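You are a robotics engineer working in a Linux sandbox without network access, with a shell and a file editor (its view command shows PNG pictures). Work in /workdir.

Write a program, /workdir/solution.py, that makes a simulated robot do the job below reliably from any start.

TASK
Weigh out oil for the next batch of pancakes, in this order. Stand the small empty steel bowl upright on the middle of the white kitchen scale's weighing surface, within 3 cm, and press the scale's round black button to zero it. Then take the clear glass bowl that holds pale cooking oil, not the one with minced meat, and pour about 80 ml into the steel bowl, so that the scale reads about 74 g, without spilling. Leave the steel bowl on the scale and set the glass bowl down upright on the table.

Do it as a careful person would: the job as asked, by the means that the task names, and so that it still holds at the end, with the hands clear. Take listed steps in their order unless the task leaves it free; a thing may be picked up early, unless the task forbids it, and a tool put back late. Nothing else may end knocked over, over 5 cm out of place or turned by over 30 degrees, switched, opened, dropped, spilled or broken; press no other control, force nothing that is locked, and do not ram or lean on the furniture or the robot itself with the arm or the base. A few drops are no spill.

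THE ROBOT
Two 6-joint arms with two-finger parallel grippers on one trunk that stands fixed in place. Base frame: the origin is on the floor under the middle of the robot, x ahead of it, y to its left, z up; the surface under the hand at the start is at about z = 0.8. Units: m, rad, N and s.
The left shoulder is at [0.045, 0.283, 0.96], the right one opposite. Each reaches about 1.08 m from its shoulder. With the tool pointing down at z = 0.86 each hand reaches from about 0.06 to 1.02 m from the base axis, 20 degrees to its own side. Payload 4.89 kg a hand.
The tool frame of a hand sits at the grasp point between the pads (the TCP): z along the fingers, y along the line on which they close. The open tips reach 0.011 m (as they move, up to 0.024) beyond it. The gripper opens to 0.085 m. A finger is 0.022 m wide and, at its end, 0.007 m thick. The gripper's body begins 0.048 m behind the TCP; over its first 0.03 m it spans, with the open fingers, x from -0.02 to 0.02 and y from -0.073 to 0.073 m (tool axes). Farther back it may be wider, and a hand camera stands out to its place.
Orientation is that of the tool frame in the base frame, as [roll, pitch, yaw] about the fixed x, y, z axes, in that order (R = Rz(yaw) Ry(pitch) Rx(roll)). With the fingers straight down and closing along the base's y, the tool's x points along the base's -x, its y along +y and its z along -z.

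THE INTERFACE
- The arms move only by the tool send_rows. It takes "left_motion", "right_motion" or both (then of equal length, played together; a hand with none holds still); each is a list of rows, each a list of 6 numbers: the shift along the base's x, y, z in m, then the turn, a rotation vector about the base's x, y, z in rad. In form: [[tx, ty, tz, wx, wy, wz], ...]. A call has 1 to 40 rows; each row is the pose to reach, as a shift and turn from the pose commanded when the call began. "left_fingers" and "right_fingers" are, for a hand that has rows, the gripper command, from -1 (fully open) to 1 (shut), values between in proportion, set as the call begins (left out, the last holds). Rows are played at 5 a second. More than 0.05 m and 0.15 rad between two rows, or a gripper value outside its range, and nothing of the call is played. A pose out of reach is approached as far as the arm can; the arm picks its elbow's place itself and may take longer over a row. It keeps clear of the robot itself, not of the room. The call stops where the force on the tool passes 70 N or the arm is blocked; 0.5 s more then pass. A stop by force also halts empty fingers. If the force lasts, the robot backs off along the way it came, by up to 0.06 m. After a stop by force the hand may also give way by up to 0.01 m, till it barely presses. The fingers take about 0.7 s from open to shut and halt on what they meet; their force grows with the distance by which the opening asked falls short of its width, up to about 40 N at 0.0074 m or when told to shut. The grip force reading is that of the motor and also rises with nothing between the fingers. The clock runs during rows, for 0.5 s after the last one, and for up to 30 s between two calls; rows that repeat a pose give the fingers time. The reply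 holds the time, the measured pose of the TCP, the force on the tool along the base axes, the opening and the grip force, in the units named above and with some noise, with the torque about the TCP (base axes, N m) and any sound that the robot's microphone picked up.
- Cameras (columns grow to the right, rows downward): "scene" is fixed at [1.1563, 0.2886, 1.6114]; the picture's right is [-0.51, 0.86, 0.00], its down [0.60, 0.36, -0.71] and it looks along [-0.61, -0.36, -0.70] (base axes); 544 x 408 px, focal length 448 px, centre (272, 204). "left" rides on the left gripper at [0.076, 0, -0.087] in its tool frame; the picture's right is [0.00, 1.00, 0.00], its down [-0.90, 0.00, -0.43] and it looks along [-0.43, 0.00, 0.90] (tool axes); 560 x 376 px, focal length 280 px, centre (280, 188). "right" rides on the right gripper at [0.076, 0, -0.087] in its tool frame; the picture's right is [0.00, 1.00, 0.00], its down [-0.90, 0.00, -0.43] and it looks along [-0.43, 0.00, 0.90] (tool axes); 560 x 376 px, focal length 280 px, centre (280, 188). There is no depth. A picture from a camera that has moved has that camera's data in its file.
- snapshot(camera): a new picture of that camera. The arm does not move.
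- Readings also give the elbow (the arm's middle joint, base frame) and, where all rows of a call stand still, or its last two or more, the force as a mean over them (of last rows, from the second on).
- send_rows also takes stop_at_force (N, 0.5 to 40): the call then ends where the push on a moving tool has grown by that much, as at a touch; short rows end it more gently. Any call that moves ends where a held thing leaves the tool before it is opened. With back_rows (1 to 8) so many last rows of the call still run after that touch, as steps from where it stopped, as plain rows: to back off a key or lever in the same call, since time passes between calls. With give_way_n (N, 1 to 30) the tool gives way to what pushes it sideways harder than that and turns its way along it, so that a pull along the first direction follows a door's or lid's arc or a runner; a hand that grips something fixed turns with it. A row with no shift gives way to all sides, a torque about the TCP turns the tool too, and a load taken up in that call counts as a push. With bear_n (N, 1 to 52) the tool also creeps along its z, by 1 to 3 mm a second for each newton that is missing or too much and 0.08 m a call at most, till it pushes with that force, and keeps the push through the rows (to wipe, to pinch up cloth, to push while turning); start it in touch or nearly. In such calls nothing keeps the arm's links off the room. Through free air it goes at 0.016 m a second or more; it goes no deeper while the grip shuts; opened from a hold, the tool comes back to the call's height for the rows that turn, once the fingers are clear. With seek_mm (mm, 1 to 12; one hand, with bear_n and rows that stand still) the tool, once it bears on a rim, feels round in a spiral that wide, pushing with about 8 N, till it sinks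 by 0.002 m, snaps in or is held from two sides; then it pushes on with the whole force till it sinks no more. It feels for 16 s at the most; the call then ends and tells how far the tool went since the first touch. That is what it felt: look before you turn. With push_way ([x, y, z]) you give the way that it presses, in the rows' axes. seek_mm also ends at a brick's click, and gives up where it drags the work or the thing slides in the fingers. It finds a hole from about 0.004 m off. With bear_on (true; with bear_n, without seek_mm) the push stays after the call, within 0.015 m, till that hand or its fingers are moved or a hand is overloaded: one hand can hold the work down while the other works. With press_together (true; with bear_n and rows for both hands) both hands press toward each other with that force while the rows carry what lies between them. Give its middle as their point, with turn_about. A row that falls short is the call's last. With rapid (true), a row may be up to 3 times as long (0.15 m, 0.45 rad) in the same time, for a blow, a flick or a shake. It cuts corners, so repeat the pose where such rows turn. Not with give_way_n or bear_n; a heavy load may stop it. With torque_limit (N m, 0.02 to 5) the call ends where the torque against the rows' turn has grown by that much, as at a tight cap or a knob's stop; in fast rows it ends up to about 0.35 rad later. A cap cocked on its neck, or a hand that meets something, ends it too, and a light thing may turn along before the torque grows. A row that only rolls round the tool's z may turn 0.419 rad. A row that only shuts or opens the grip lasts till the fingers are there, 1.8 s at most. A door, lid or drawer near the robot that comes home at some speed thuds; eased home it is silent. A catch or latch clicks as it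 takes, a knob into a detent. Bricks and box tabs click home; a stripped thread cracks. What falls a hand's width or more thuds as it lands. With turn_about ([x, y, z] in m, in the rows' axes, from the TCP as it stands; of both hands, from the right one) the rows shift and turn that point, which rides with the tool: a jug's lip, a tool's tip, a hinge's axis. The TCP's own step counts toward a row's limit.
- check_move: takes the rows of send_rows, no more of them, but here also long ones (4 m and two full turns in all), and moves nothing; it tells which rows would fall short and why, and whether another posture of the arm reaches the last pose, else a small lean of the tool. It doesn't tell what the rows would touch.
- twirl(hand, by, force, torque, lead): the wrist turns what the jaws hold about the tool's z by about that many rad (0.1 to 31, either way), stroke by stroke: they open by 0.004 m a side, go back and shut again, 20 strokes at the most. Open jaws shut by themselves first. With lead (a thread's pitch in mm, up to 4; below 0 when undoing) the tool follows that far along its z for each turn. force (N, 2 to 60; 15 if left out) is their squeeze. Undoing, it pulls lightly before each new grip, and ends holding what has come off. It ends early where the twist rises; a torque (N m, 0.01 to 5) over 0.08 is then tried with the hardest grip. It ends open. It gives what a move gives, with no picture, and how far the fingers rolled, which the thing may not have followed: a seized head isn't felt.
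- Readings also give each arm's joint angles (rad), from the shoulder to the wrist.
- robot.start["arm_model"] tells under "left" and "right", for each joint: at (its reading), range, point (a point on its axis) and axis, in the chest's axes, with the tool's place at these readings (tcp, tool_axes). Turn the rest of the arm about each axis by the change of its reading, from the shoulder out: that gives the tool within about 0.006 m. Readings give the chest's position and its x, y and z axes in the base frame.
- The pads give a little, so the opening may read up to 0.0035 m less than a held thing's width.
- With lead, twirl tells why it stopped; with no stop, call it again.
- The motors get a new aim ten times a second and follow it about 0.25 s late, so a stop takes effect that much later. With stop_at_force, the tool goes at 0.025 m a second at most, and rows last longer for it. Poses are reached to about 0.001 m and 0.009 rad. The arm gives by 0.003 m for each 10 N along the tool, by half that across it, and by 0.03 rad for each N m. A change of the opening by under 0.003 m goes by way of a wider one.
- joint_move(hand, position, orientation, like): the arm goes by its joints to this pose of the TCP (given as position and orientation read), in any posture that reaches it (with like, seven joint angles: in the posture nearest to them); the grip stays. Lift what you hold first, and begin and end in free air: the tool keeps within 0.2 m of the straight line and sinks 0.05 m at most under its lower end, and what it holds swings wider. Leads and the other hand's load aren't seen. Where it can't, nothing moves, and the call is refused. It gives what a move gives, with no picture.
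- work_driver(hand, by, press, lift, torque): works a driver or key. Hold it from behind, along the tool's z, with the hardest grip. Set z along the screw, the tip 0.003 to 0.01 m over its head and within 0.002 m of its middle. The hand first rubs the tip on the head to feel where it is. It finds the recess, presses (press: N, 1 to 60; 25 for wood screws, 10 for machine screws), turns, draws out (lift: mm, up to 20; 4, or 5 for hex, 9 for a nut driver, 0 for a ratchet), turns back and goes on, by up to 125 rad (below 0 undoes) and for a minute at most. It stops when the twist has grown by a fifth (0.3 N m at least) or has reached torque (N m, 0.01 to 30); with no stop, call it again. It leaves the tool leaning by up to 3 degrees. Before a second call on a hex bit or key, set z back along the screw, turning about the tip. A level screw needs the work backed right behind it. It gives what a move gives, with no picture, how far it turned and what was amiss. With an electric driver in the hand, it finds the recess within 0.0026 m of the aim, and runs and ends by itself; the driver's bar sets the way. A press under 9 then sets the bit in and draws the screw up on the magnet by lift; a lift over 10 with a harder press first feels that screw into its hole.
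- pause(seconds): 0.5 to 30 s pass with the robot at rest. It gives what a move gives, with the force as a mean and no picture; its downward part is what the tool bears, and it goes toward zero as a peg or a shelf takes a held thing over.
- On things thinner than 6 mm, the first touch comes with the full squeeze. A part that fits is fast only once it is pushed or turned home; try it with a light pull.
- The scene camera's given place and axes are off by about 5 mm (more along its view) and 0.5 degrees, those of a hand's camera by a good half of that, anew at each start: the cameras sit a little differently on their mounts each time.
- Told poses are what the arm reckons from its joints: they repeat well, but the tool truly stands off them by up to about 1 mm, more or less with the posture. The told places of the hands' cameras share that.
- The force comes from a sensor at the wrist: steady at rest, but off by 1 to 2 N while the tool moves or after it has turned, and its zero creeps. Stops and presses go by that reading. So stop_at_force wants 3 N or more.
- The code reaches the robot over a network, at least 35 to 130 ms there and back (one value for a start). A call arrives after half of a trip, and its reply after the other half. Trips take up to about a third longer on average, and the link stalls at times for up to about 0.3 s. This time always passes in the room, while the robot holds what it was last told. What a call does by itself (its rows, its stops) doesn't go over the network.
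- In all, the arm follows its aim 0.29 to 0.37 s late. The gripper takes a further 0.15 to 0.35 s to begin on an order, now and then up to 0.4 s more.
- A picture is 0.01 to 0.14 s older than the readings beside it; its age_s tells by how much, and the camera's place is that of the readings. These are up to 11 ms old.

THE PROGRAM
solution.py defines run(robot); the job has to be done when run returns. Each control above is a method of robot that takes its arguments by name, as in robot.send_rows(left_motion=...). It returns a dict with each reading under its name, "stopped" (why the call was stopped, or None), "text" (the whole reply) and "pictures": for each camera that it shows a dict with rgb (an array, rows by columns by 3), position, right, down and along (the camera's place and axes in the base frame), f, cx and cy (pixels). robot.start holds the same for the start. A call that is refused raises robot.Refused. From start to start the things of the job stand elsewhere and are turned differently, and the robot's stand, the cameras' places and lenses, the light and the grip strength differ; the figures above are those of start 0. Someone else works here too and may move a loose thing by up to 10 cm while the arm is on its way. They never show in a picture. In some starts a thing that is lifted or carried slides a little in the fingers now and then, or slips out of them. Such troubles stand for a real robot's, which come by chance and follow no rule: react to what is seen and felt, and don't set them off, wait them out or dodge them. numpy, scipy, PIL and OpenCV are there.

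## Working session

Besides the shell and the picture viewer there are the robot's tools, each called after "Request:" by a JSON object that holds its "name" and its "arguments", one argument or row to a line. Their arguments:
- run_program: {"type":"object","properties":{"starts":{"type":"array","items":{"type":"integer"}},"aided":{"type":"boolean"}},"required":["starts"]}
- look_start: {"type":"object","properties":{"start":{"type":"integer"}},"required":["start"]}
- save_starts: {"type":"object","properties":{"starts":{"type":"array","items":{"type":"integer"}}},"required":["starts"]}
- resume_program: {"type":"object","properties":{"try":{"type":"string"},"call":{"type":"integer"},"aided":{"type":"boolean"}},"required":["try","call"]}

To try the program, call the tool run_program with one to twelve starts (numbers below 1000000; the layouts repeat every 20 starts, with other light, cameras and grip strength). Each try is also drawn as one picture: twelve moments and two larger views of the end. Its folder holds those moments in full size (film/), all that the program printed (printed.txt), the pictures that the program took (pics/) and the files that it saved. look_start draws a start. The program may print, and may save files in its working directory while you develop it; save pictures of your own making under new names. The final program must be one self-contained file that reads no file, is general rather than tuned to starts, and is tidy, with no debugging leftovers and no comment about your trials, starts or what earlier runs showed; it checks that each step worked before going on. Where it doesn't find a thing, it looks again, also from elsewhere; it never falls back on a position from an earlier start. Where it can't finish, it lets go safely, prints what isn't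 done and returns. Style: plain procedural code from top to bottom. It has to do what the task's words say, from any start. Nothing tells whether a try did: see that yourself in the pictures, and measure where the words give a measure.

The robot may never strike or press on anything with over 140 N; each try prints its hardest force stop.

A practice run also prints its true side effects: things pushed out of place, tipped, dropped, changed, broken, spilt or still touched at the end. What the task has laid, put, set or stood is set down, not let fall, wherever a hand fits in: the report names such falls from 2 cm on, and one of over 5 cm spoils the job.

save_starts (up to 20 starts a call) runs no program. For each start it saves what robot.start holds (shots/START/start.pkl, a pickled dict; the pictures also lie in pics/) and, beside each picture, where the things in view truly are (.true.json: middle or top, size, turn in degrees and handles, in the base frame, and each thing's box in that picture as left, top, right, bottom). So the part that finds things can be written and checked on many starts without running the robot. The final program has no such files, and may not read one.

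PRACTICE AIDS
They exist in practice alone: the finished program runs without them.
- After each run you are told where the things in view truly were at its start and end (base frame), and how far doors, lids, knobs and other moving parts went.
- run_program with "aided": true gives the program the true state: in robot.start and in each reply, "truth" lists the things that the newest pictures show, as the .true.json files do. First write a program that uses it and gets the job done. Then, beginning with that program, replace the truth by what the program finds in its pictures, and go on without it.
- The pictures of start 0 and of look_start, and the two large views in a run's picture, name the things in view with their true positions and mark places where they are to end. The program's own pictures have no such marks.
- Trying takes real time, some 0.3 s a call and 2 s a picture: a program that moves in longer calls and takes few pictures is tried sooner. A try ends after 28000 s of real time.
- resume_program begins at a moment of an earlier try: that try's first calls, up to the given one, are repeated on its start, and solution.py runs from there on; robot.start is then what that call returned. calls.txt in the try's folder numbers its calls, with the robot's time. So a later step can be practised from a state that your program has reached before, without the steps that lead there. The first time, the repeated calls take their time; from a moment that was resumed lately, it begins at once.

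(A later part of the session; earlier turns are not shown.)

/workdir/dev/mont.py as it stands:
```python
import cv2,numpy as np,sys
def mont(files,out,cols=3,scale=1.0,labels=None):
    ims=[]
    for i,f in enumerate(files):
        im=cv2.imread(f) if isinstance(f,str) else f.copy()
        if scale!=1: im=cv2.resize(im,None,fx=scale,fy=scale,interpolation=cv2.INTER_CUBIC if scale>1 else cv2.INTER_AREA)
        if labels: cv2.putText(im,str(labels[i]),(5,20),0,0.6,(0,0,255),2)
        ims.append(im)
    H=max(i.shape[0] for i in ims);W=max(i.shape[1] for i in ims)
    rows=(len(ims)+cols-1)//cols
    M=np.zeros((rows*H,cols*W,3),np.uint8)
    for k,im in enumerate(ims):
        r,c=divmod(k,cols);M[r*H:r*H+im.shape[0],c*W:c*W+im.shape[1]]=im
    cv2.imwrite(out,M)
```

View /workdir/out/m0.png

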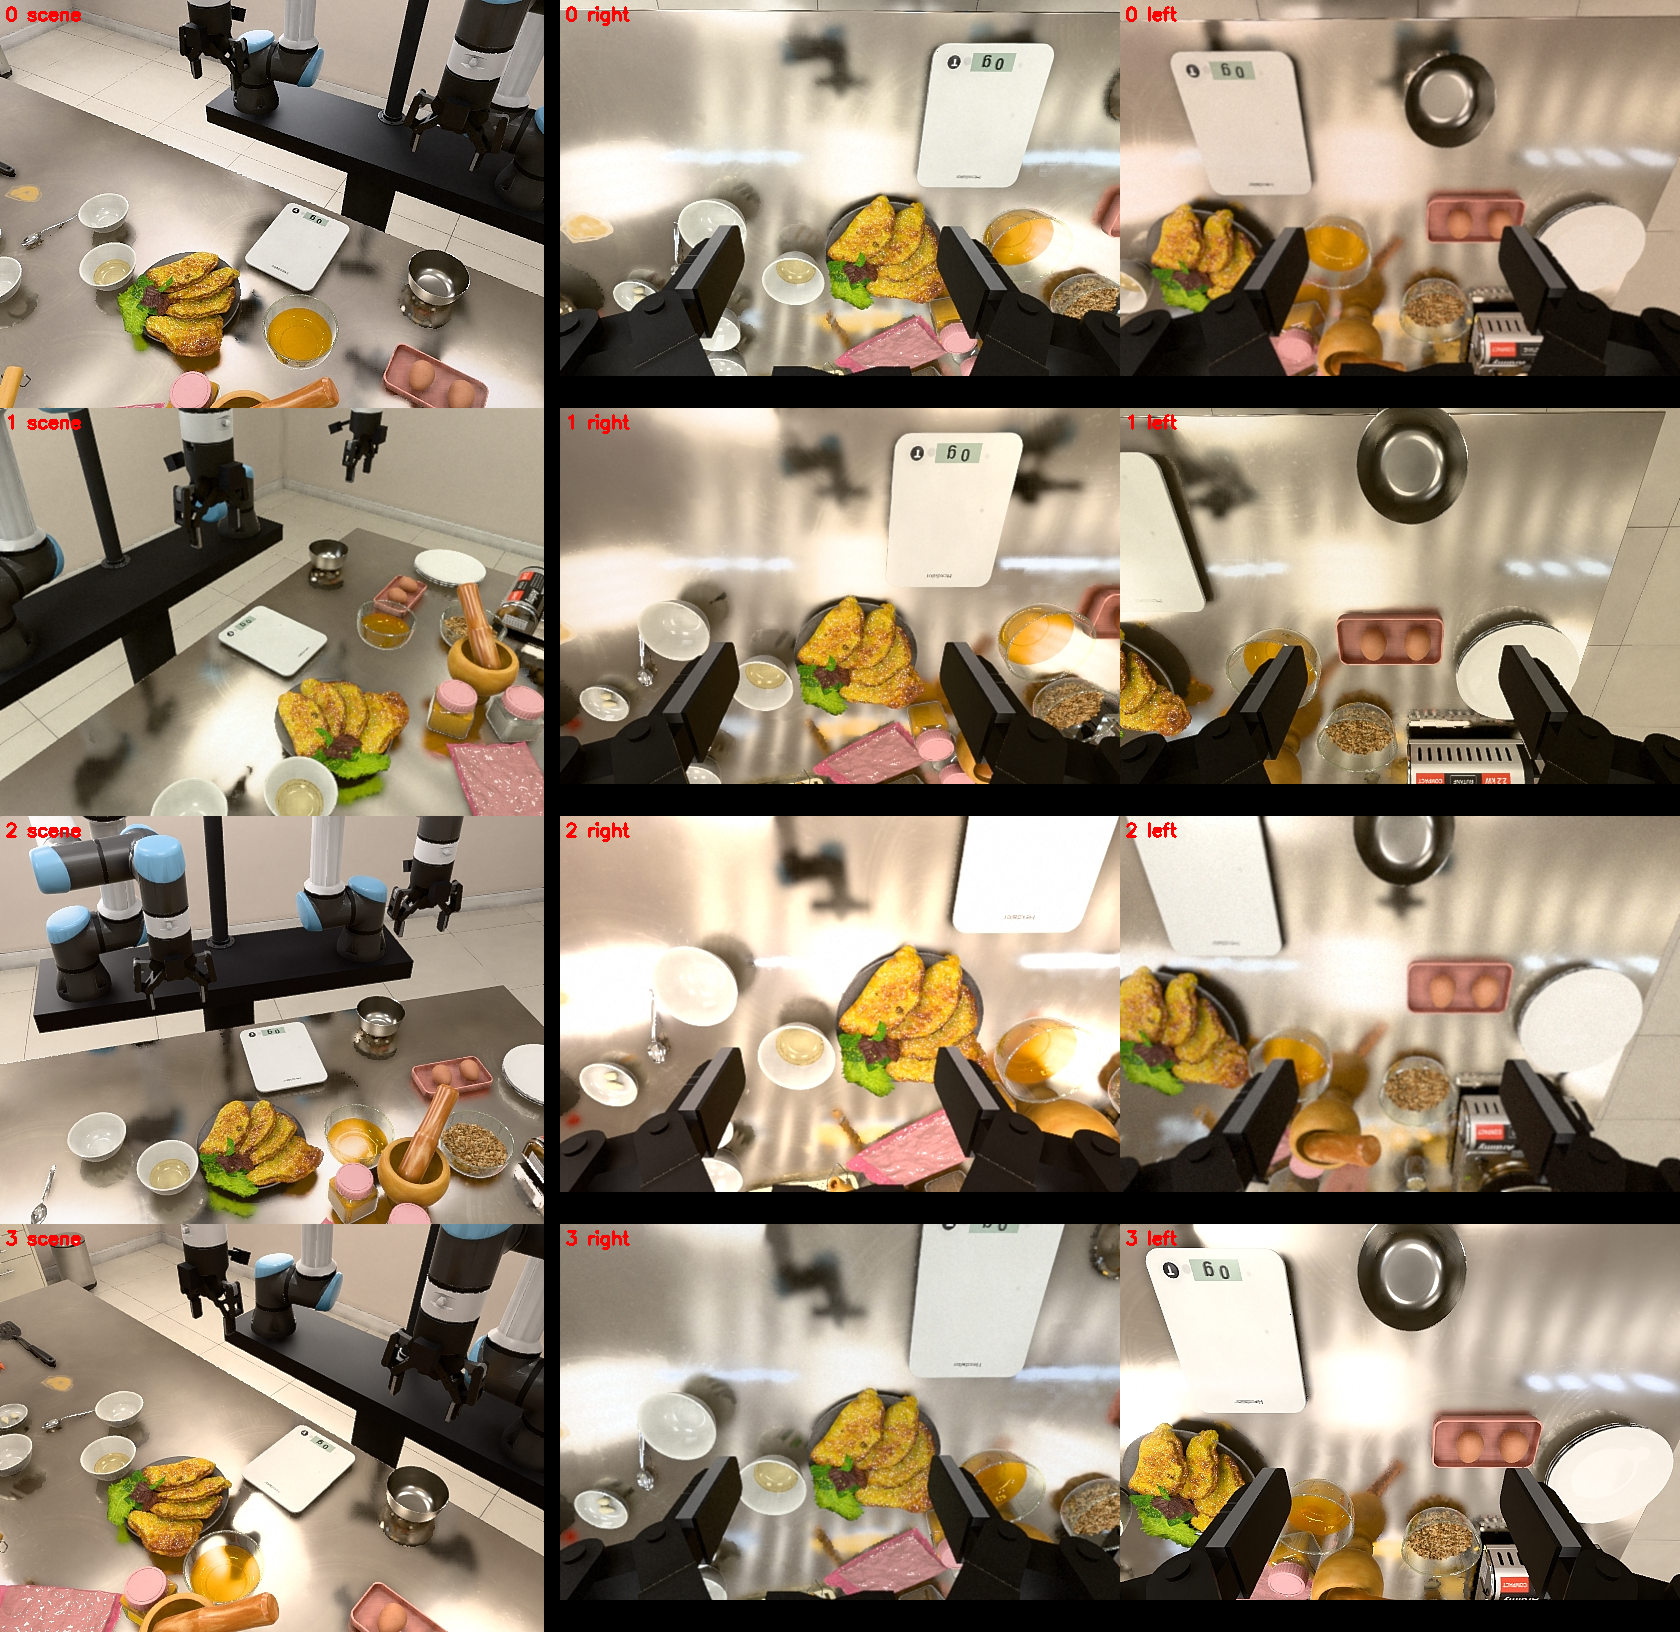

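View /workdir/out/m1.png

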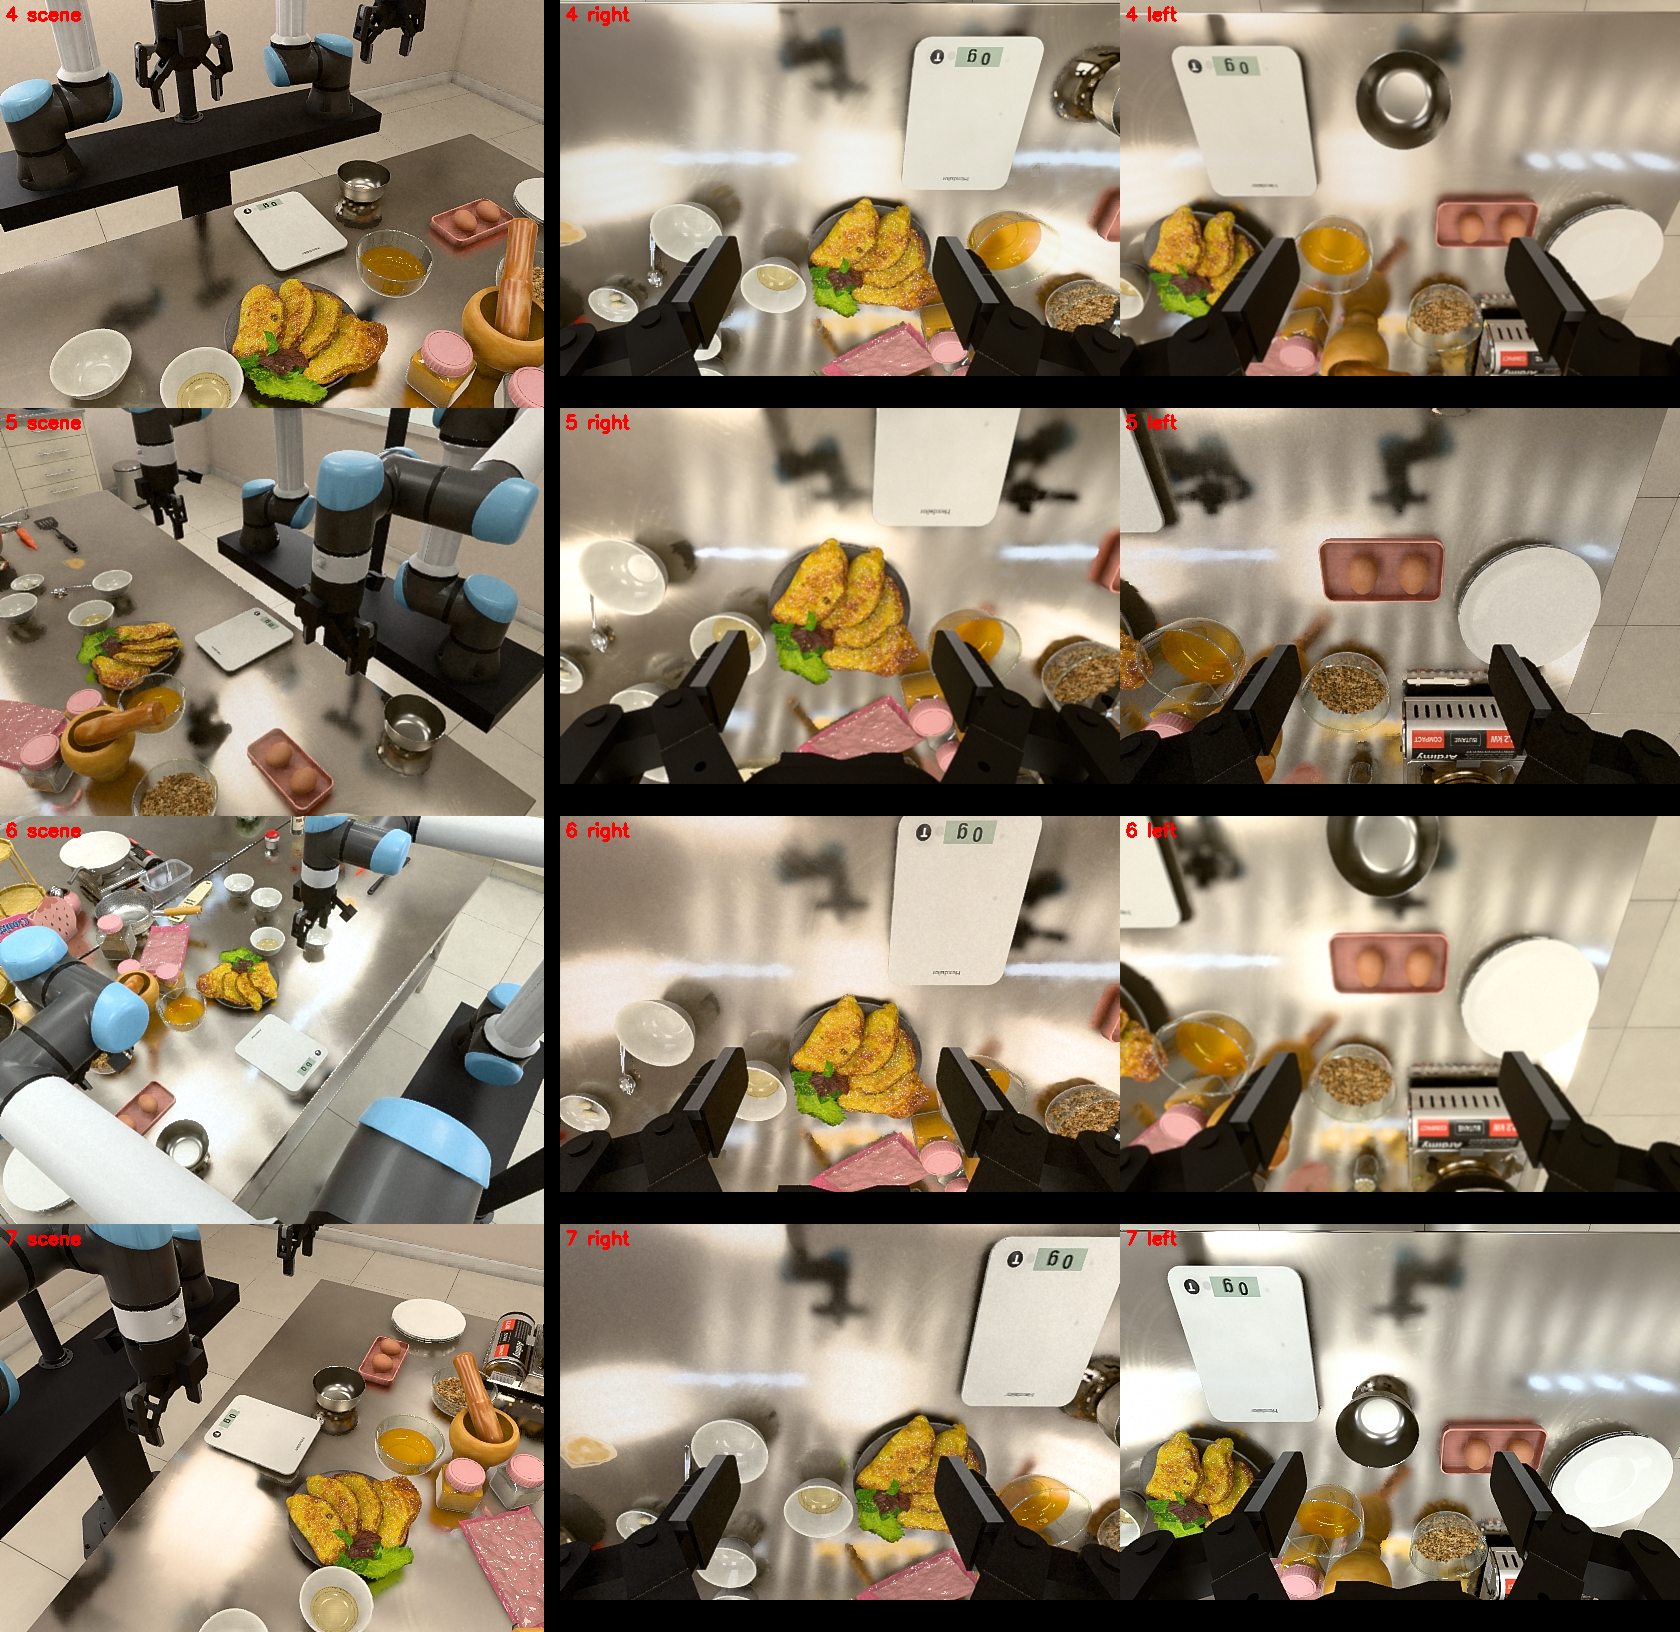

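View /workdir/out/m4.png

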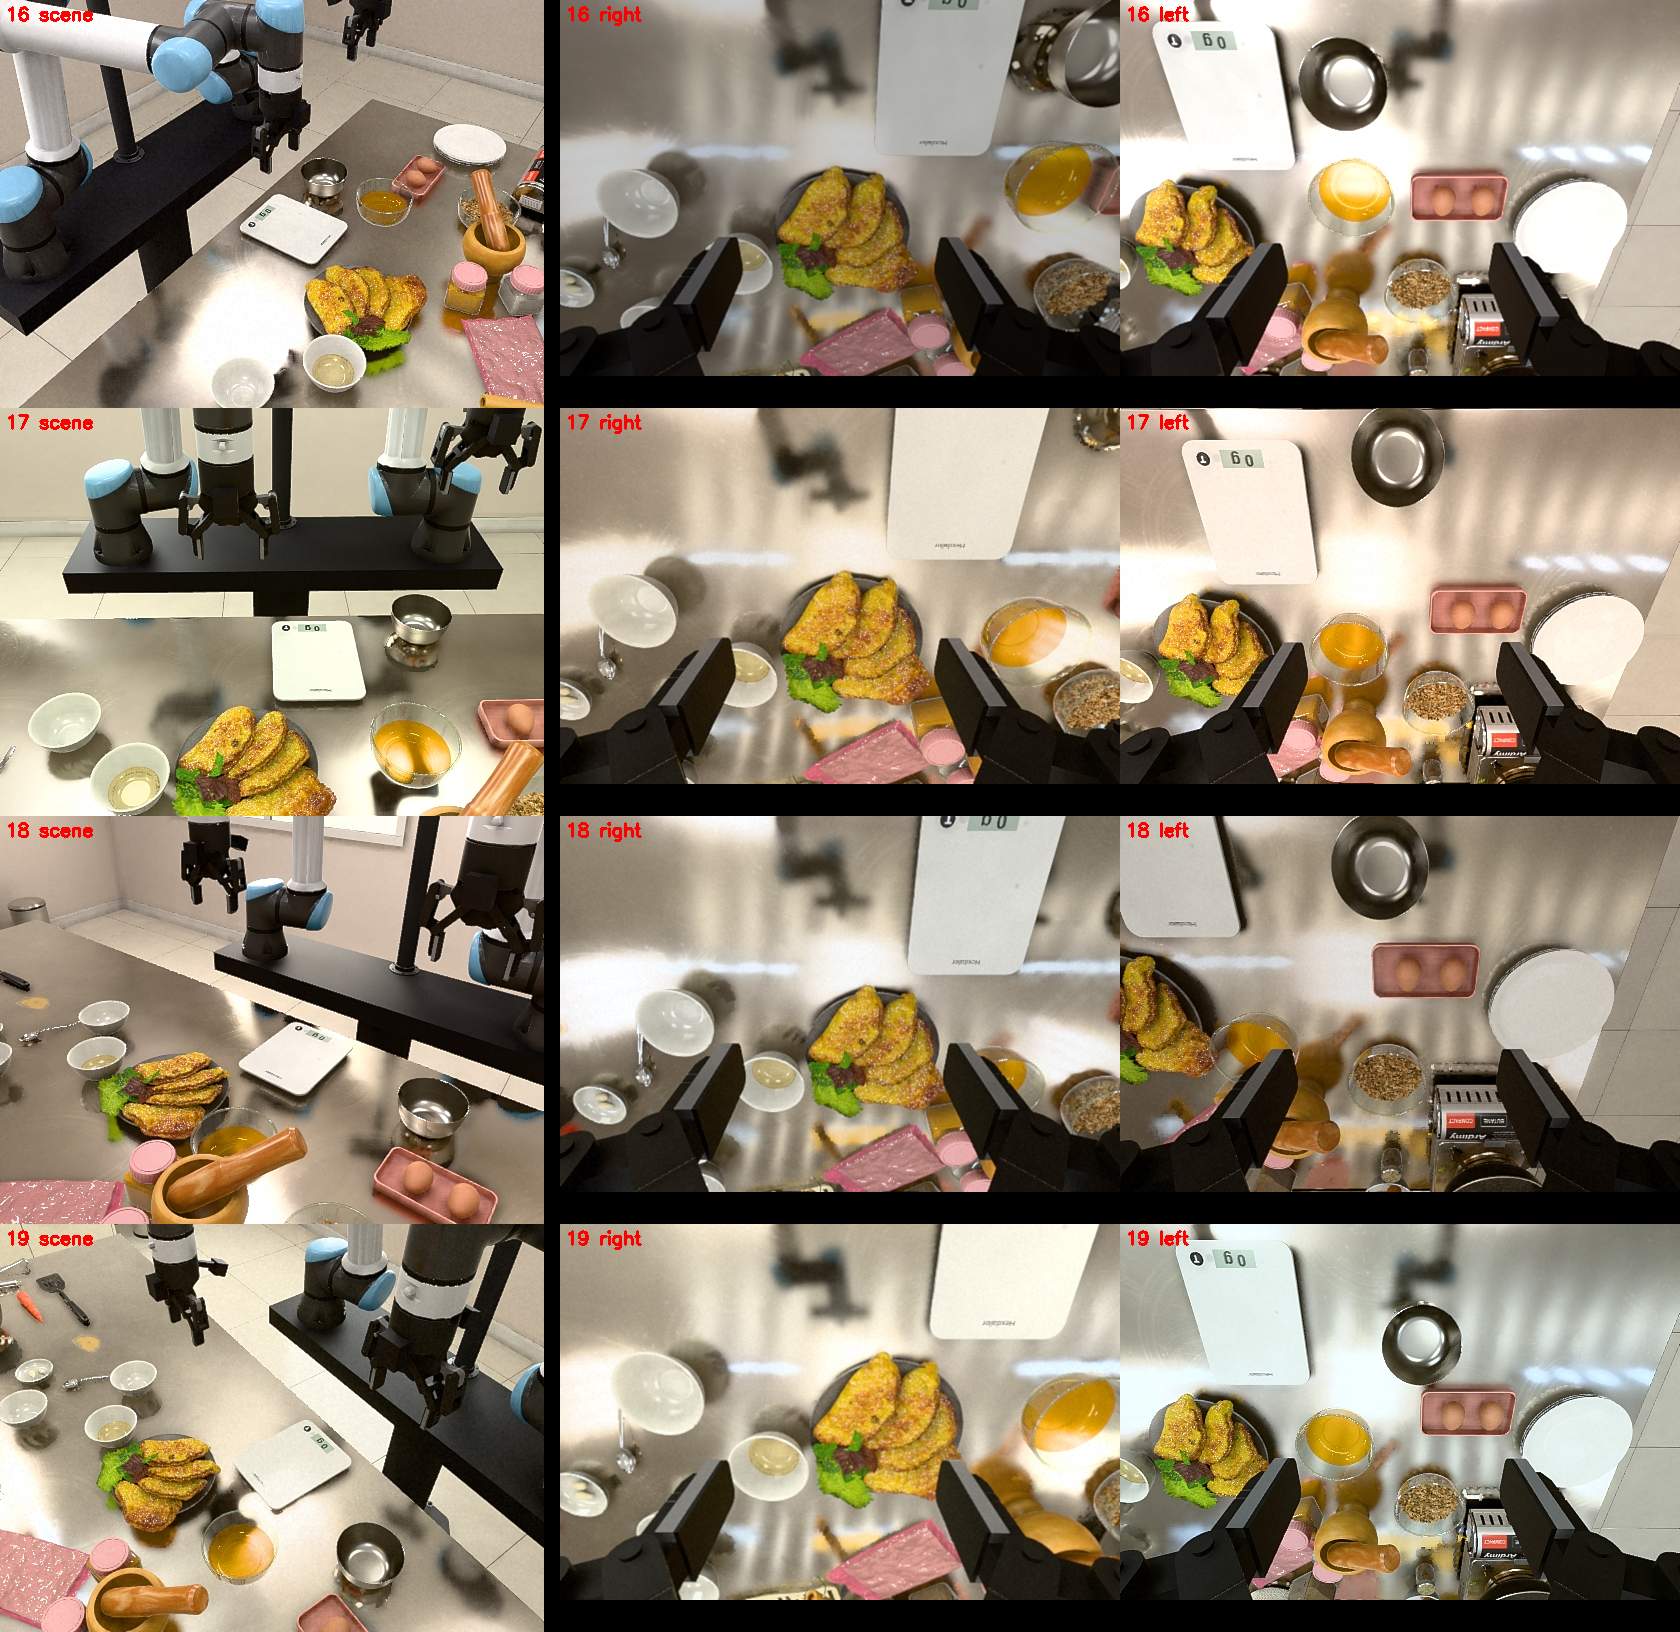

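```bash
cd /workdir; cat > dev/lib.py <<'E'
import numpy as np, cv2
from scipy.spatial.transform import Rotation as Rot

DOWN = np.diag([-1.0, 1.0, -1.0])
CAM = np.array([0.076, 0, -0.087])
CAM_AXES = np.array([[0, 1, 0], [-0.902, 0, -0.431], [-0.431, 0, 0.902]]).T
S = {}

def rv(v):
    return Rot.from_rotvec(v).as_matrix()

def rz(a):
    return rv([0, 0, a])

def pose(hand):
    r = S['r']
    return np.array(r[hand + '_position']), Rot.from_euler('xyz', r[hand + '_orientation']).as_matrix()

def rows_to(hand, p, R, step=0.045, turn=0.13, n=None):
    p0, R0 = pose(hand)
    d = np.array(p) - p0
    w = Rot.from_matrix(R @ R0.T).as_rotvec()
    if n is None:
        n = max(1, int(np.ceil(max(np.linalg.norm(d) / step, np.linalg.norm(w) / turn))))
    return [list(np.r_[d, w] * (k + 1) / n) for k in range(n)]

def go(robot, hand, p, R, fingers=None, step=0.045, turn=0.13, hold=1, **kw):
    rows = rows_to(hand, p, R, step, turn)
    rows += [rows[-1]] * hold
    if fingers is not None:
        kw[hand + '_fingers'] = fingers
    if len(rows) > 40:
        S['r'] = robot.send_rows(**{hand + '_motion': rows[:39]}, **kw)
        return go(robot, hand, p, R, fingers, step, turn, hold)
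    S['r'] = robot.send_rows(**{hand + '_motion': rows}, **kw)
    return S['r']

def grip(robot, hand, f, n=5):
    S['r'] = robot.send_rows(**{hand + '_motion': [[0] * 6] * n, hand + '_fingers': f})
    return S['r']

def cam_pose(campos, yaw, pitch):
    """tool pose with the camera at campos; pitch 0: tool straight down; +0.446: camera straight down"""
    R = rz(yaw) @ rv([0, pitch, 0]) @ DOWN
    return np.array(campos) - R @ CAM, R

def thing(r, name):
    t = r['truth']
    if isinstance(t, dict):
        t = t.get('things', t)
    for x in t:
        if x['name'] == name:
            return x

def show(tag, hand):
    r = S['r']
    print(tag, 't', r['time'], 'p', r[hand + '_position'], 'o', r[hand + '_orientation'], 'F', r[hand + '_ft_force'], 'T', r[hand + '_torque'],
          'w', r[hand + '_gripper_width'], 'g', r[hand + '_finger_force'], 'stop', r['stopped'], 'pics', list(r.get('pictures', {})))
E
cat > dev/e1.py <<'E'
def run(robot):
    S['r'] = robot.start
    print(robot.start['truth'])
    oil = np.array(thing(robot.start, 'oil bowl')['centre'])
    st = np.array(thing(robot.start, 'steel bowl')['centre'])
    pan = np.array(thing(robot.start, 'kitchen scale pan')['top'])
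    go(robot, 'right', [0.45, -0.4, 1.15], DOWN)
    print(S['r']['text']); print(S['r'].keys())
    for cp, yaw, pit in [([0.45, 0.2, 1.4], 0, 0.3), (st + [0, 0, 0.25], 0, 0.3), (oil + [-0.05, 0, 0.3], 0, 0.3), (oil + [-0.12, 0, 0.2], 0, 0.0), (oil + [-0.28, 0, 0.12], 0, -0.5), (st + [-0.0, -0.28, 0.12], 1.57, -0.5), (pan + [-0.1, 0, 0.25], 0, 0.2), (pan + [-0.15, 0, 0.15], 0, 0.1)]:
        p, R = cam_pose(cp, yaw, pit)
        go(robot, 'left', p, R)
        show('v', 'left')
        r = robot.snapshot(camera='left')
        print(r.keys(), r['time'])
    print(r['text'])
E
cat dev/lib.py dev/e1.py > solution.py
```

```text
(no output)
```

Request:
{"name": "run_program", "arguments": {
  "starts": [0],
  "aided": true
}}

```text
start 0: the program crashed; ended at 4 s after 3 calls; force stops 0; side effects: none; picture: runs/002_start0/film.png
truly, at the start (base frame, m): steel bowl middle [0.495, 0.3, 0.83], turned -83.0 degrees; kitchen scale pan top [0.558, 0.0, 0.818], turned -90.0 degrees; kitchen scale tare button middle [0.454, -0.055, 0.819], slid to -0.0 (shut 0.0, open 0.002); oil bowl middle [0.751, 0.115, 0.831], turned -93.0 degrees; front steel table top [0.843, -0.3, 0.8], turned -90.0 degrees; egg middle [0.708, 0.338, 0.824], turned -103.0 degrees; folded pancake middle [0.745, -0.168, 0.827]; kitchen scale middle [0.54, 0.0, 0.809], turned -90.0 degrees; egg tray middle [0.705, 0.365, 0.811], turned -90.0 degrees; egg middle [0.708, 0.408, 0.824], turned -103.0 degrees; folded pancake middle [0.753, -0.11, 0.825]; mint leaf middle [0.793, -0.174, 0.834], turned 167.0 degrees; mint leaf middle [0.805, -0.208, 0.829], turned -14.0 degrees; herb leaf middle [0.809, -0.212, 0.828], turned -83.0 degrees; rice bowl middle [0.715, -0.43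, 0.827], turned -90.0 degrees
truly, at the end (base frame, m): steel bowl middle [0.495, 0.3, 0.83], turned -83.0 degrees; kitchen scale pan top [0.558, 0.0, 0.818], turned -90.0 degrees; kitchen scale tare button middle [0.454, -0.055, 0.819], slid to -0.0 (shut 0.0, open 0.002); oil bowl middle [0.751, 0.115, 0.831], turned -93.0 degrees; front steel table top [0.843, -0.3, 0.8], turned -90.0 degrees; rice bowl middle [0.715, -0.43, 0.827], turned -90.0 degrees
truly, parts that move: kitchen scale tare button slides from 0 (shut) to 2 (open) mm: -0 at the start, -0 to -0 on the way, -0 at the end
 0.854]}, {'name': 'folded pancake', 'centre': [0.753, -0.11, 0.825], 'corners': [[0.815, -0.148, 0.821], [0.691, -0.072, 0.824], [0.69, -0.1, 0.823], [0.812, -0.168, 0.812]], 'top_z': 0.845}, {'name': 'mint leaf', 'centre': [0.793, -0.174, 0.834], 'size': [0.041, 0.016, 0.003], 'yaw': 167.0, 'tilt': 15, 'foot_top_z': [0.827, 0.84]}, {'name': 'mint leaf', 'centre': [0.805, -0.208, 0.829], 'size': [0.019, 0.011, 0.002], 'yaw': -14.0, 'tilt': 15, 'foot_top_z': [0.826, 0.831]}, {'name': 'herb leaf', 'centre': [0.809, -0.212, 0.828], 'size': [0.052, 0.026, 0.003], 'yaw': -83.0, 'tilt': 15, 'foot_top_z': [0.819, 0.838]}, {'name': 'rice bowl', 'centre': [0.715, -0.43, 0.827], 'size': [0.114, 0.111, 0.053], 'yaw': -90.0, 'tilt': 0, 'foot_top_z': [0.8, 0.853]}]
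time: 2.0
left_position: [0.5089, 0.235, 1.1514]
left_orientation: [3.141, 0.0, -3.141]
left_ft_force: [0.6, 0.1, 0.2]
left_torque: [-0.03, 0.08, 0.01]
left_gripper_width: 0.0852
left_finger_force: 0.0
left_joint angles: [0.112, -0.059, 0.0, 1.606, 1.546, 1.571, 0.11]
left_elbow: [0.0341, 0.4161, 1.384]
right_position: [0.4499, -0.3998, 1.15]
right_orientation: [3.138, 0.0, 3.14]
right_ft_force: [0.3, 0.4, -0.1]
right_torque: [-0.06, 0.05, -0.01]
right_gripper_width: 0.0852
right_finger_force: 0.0
right_joint angles: [-0.3, -0.297, 0.0, 1.803, 1.504, 1.567, -0.298]
right_elbow: [-0.057, -0.3769, 1.3661]
right joints allow a turn about the tool's z of: [3.316, -2.618]
chest position: [-0.0001, 0.0001, 0.9601]
chest axes: [[1.0, -0.0001, 0.0], [0.0001, 1.0, 0.0], [0.0, 0.0, 1.0]]
dict_keys(['stopped', 'text', 'time', 'left_position', 'left_orientation', 'left_ft_force', 'left_torque', 'left_gripper_width', 'left_finger_force', 'left_joint angles', 'left_elbow', 'right_position', 'right_orientation', 'right_ft_force', 'right_torque', 'right_gripper_width', 'right_finger_force', 'right_joint angles', 'right_elbow', "right joints allow a turn about the tool's z of", 'chest position', 'chest axes', 'truth', 'pictures'])
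v t 3.8 p [0.4965, 0.1999, 1.2942] o [-3.138, -0.295, 3.14] F [0.0, 0.2, -0.1] T [-0.05, 0.02, 0.01] w 0.0852 g 0.2 stop None pics []
Traceback (most recent call last):
  File "solution.py", line 72, in run
    print(r.keys(), r['time'])
                    ~^^^^^^^^
KeyError: 'time'
```

```bash
cd /workdir; sed -i "s/print(r.keys(), r\['time'\])/print(r.keys())/" dev/e1.py; cat dev/lib.py dev/e1.py > solution.py; ls -R runs | head -40; cat runs/002_start0/calls.txt
```

```text
runs:
002_start0

runs/002_start0:
calls.txt
film
film.png
pics
printed.txt
solution.py

runs/002_start0/film:
00_0s.png
01_0s.png
02_0s.png
03_0s.png
04_0s.png
05_0s.png
06_4s.png
07_4s.png
08_4s.png
09_4s.png
10_4s.png
11_4s.png

runs/002_start0/pics:
000_left.json
000_left.png
000_right.json
000_right.png
000_scene.json
000_scene.png
003_left.json
003_left.png
1 2.0 s send_rows
2 3.8 s send_rows
3 3.9 s snapshot
```

Request:
{"name": "run_program", "arguments": {
  "starts": [0],
  "aided": true
}}

```text
start 0: the program ran to its end; ended at 22 s after 17 calls; force stops 0; side effects: none; picture: runs/003_start0/film.png
truly, at the start (base frame, m): steel bowl middle [0.495, 0.3, 0.83], turned -83.0 degrees; kitchen scale pan top [0.558, 0.0, 0.818], turned -90.0 degrees; kitchen scale tare button middle [0.454, -0.055, 0.819], slid to -0.0 (shut 0.0, open 0.002); oil bowl middle [0.751, 0.115, 0.831], turned -93.0 degrees; front steel table top [0.843, -0.3, 0.8], turned -90.0 degrees; egg middle [0.708, 0.338, 0.824], turned -103.0 degrees; folded pancake middle [0.745, -0.168, 0.827]; kitchen scale middle [0.54, 0.0, 0.809], turned -90.0 degrees; egg tray middle [0.705, 0.365, 0.811], turned -90.0 degrees; egg middle [0.708, 0.408, 0.824], turned -103.0 degrees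; folded pancake middle [0.753, -0.11, 0.825]; mint leaf middle [0.793, -0.174, 0.834], turned 167.0 degrees; mint leaf middle [0.805, -0.208, 0.829], turned -14.0 degrees; herb leaf middle [0.809, -0.212, 0.828], turned -83.0 degrees; rice bowl middle [0.715, -0.43, 0.827], turned -90.0 degrees
truly, at the end (base frame, m): steel bowl middle [0.495, 0.3, 0.83], turned -83.0 degrees; kitchen scale pan top [0.558, 0.0, 0.818], turned -90.0 degrees; kitchen scale tare button middle [0.454, -0.055, 0.819], slid to -0.0 (shut 0.0, open 0.002); oil bowl middle [0.751, 0.115, 0.831], turned -93.0 degrees; front steel table top [0.843, -0.3, 0.8], turned -90.0 degrees; kitchen scale middle [0.54, 0.0, 0.809], turned -90.0 degrees; folded pancake middle [0.753, -0.11, 0.825]; folded pancake middle [0.745, -0.168, 0.827]; folded pancake middle [0.79, -0.086, 0.824]; speckled plate middle [0.787, -0.13, 0.813], turned -90.0 degrees; mint leaf middle [0.793, -0.174, 0.834], turned 167.0 degrees; folded pancake middle [0.854, -0.073, 0.827]; perilla leaf middle [0.83, -0.155, 0.824], turned 37.0 degrees; perilla leaf middle [0.832, -0.186, 0.828], turned -17.0 degrees; herb leaf middle [0.809, -0.212, 0.828], turned -83.0 degrees; herb leaf middle [0.85, -0.171, 0.826], turned -28.0 degrees
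truly, parts that move: kitchen scale tare button slides from 0 (shut) to 2 (open) mm: -0 at the start, -0 to -0 on the way, -0 at the end
1.384]
right_position: [0.4498, -0.3998, 1.1501]
right_orientation: [3.138, 0.0, 3.14]
right_ft_force: [0.0, 0.2, -0.2]
right_torque: [-0.03, 0.01, 0.0]
right_gripper_width: 0.0852
right_finger_force: 0.0
right_joint angles: [-0.3, -0.297, 0.0, 1.803, 1.504, 1.567, -0.298]
right_elbow: [-0.057, -0.3759, 1.3661]
right joints allow a turn about the tool's z of: [3.316, -2.618]
chest position: [-0.0001, 0.0001, 0.9601]
chest axes: [[1.0, -0.0001, 0.0], [0.0001, 1.0, 0.0], [0.0, 0.0, 1.0]]
dict_keys(['stopped', 'text', 'time', 'left_position', 'left_orientation', 'left_ft_force', 'left_torque', 'left_gripper_width', 'left_finger_force', 'left_joint angles', 'left_elbow', 'right_position', 'right_orientation', 'right_ft_force', 'right_torque', 'right_gripper_width', 'right_finger_force', 'right_joint angles', 'right_elbow', "right joints allow a turn about the tool's z of", 'chest position', 'chest axes', 'truth', 'pictures'])
v t 3.8 p [0.4971, 0.2, 1.294] o [3.14, -0.3, 3.14] F [-0.3, 0.5, -0.1] T [-0.09, -0.01, 0.02] w 0.0852 g 0.2 stop None pics []
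dict_keys(['stopped', 'text', 'taken', 'truth', 'pictures'])
v t 6.5 p [0.5415, 0.2998, 0.9756] o [-3.136, -0.302, -3.141] F [-0.2, 0.7, -0.2] T [-0.1, 0.01, 0.04] w 0.0852 g 0.0 stop None pics []
dict_keys(['stopped', 'text', 'taken', 'truth', 'pictures'])
v t 9.1 p [0.7481, 0.1152, 1.0247] o [3.138, -0.298, 3.142] F [-0.7, 0.1, 0.4] T [-0.02, -0.09, 0.01] w 0.0852 g 0.1 stop None pics []
dict_keys(['stopped', 'text', 'taken', 'truth', 'pictures'])
v t 10.8 p [0.7067, 0.1151, 0.9442] o [-3.14, 0.004, 3.142] F [0.6, -0.1, 0.2] T [0.02, 0.1, 0.0] w 0.0852 g 0.1 stop None pics []
dict_keys(['stopped', 'text', 'taken', 'truth', 'pictures'])
v t 12.8 p [0.5792, 0.1153, 0.911] o [3.141, 0.494, 3.14] F [2.4, -2.0, 0.1] T [0.24, 0.29, 0.14] w 0.0852 g 0.0 stop None pics []
dict_keys(['stopped', 'text', 'taken', 'truth', 'pictures'])
v t 16.5 p [0.4951, 0.1285, 0.9105] o [3.137, 0.505, -1.571] F [-0.1, -1.9, -3.7] T [0.46, 0.06, -0.02] w 0.0852 g 0.0 stop None pics []
dict_keys(['stopped', 'text', 'taken', 'truth', 'pictures'])
v t 20.5 p [0.5154, -0.0003, 0.9668] o [-3.138, -0.202, -3.142] F [0.2, 0.4, 0.2] T [-0.07, 0.05, 0.02] w 0.0852 g 0.1 stop None pics []
dict_keys(['stopped', 'text', 'taken', 'truth', 'pictures'])
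v t 22.2 p [0.4752, -0.0001, 0.8746] o [-3.14, -0.101, -3.14] F [0.3, -0.2, 0.1] T [0.03, 0.05, 0.01] w 0.0852 g 0.0 stop None pics []
dict_keys(['stopped', 'text', 'taken', 'truth', 'pictures'])
taken
```

```bash
cd /workdir; cat > dev/mr.py <<'E'
import sys,glob,os
sys.path.insert(0,'/workdir/dev')
from mont import mont
# mr.py run_glob cam cols scale [from to step]
d=sorted(glob.glob('runs/'+sys.argv[1]+'*'))[0]
fs=sorted(glob.glob(d+'/pics/*_'+sys.argv[2]+'.png'))
if len(sys.argv)>5: fs=fs[int(sys.argv[5]):int(sys.argv[6]):int(sys.argv[7]) if len(sys.argv)>7 else 1]
print(len(fs))
mont(fs,'out/m.png',int(sys.argv[3]),float(sys.argv[4]),[os.path.basename(f)[:-4] for f in fs])
E
python3 dev/mr.py 003 left 3 1
```

```text
9
```

View /workdir/out/m.png

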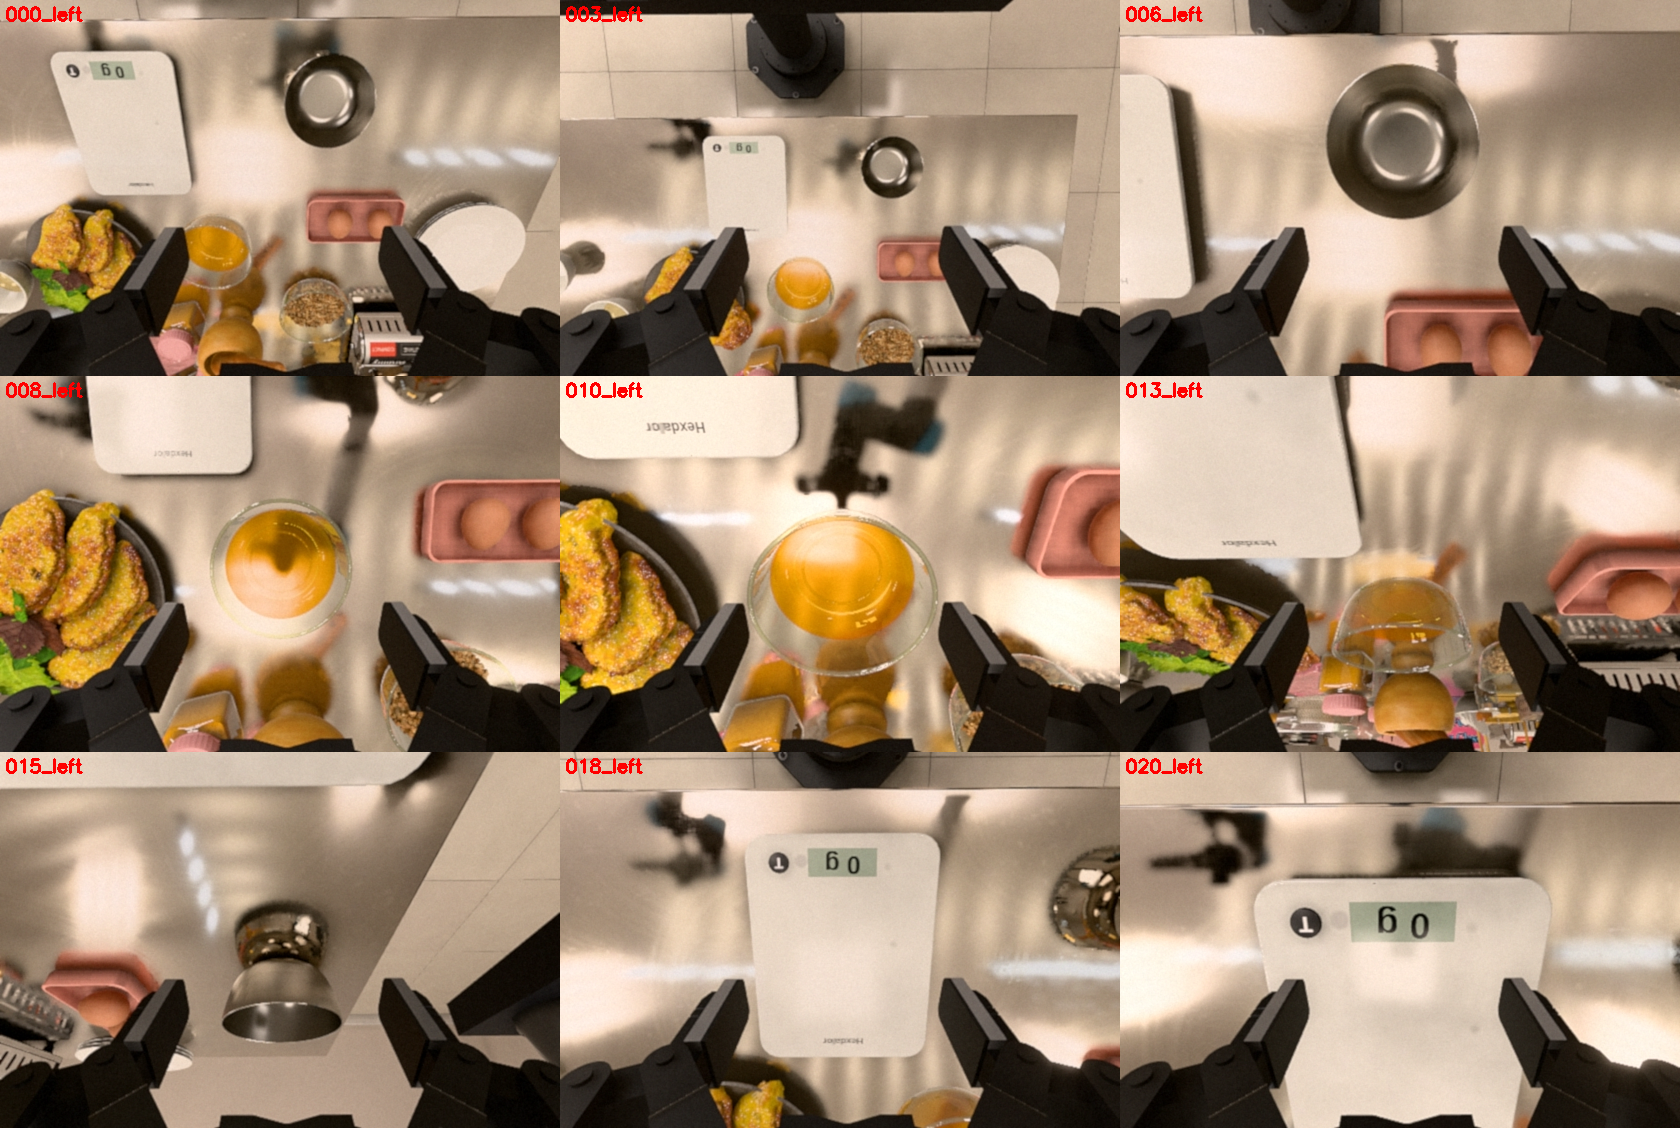

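```bash
cd /workdir; cat > dev/vis.py <<'E'
import json,cv2,numpy as np,glob,os
def load(path):
    p=json.load(open(path[:-4]+'.json'))
    for k in ['position','right','down','along']: p[k]=np.array(p[k])
    p['rgb']=cv2.imread(path)[:,:,::-1].copy()
    return p
def proj(p,X):
    d=np.asarray(X)-p['position']
    z=d@p['along']
    return np.stack([p['cx']+p['f']*(d@p['right'])/z,p['cy']+p['f']*(d@p['down'])/z],-1)
def ray(p,u,v):
    return p['along']+p['right']*(u-p['cx'])/p['f']+p['down']*(v-p['cy'])/p['f']
def onz(p,u,v,z):
    d=ray(p,u,v); return p['position']+d*(z-p['position'][2])/d[2]
def circ(c,r,z,n=72):
    a=np.linspace(0,2*np.pi,n,endpoint=False)
    return np.c_[c[0]+r*np.cos(a),c[1]+r*np.sin(a),np.full(n,z)]
def ortho(p,c,half,z,res=0.001):
    n=int(2*half/res)
    g=(np.arange(n)-(n-1)/2)*res
    X=np.stack([c[0]-g[:,None]+0*g[None],c[1]-g[None]+0*g[:,None],np.full((n,n),z)],-1)
    uv=proj(p,X).astype(np.float32)-0.5
    return cv2.remap(p['rgb'],uv[...,0],uv[...,1],cv2.INTER_CUBIC)
E
python3 - <<'E'
import sys; sys.path.insert(0,'dev')
from vis import *
from mont import mont
ims=[]
def ov(f,c,prof,k=4):
    p=load('runs/003_start0/pics/'+f+'_left.png')
    im=cv2.resize(p['rgb'][:,:,::-1],None,fx=k,fy=k,interpolation=cv2.INTER_CUBIC)
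    for r,z in prof:
        for u in proj(p,circ(c,r,z,36))*k: cv2.circle(im,tuple(u.astype(int)),1,(255,0,0),-1)
    u=(proj(p,[c[0],c[1],0.83])*k).astype(int)
    return im[max(u[1]-330,0):u[1]+330,max(u[0]-400,0):u[0]+400]
o=[0.751,0.115];s=[0.495,0.3]
ims=[ov('013',o,[(0.07,0.862),(0.04,0.80),(0.058,0.825)]),ov('010',o,[(0.07,0.862),(0.056,0.825)]),ov('015',s,[(0.061,0.861),(0.035,0.80),(0.055,0.83)]),ov('006',s,[(0.061,0.861)])]
mont(ims,'out/m.png',2)
E
```

```text
(no output)
```

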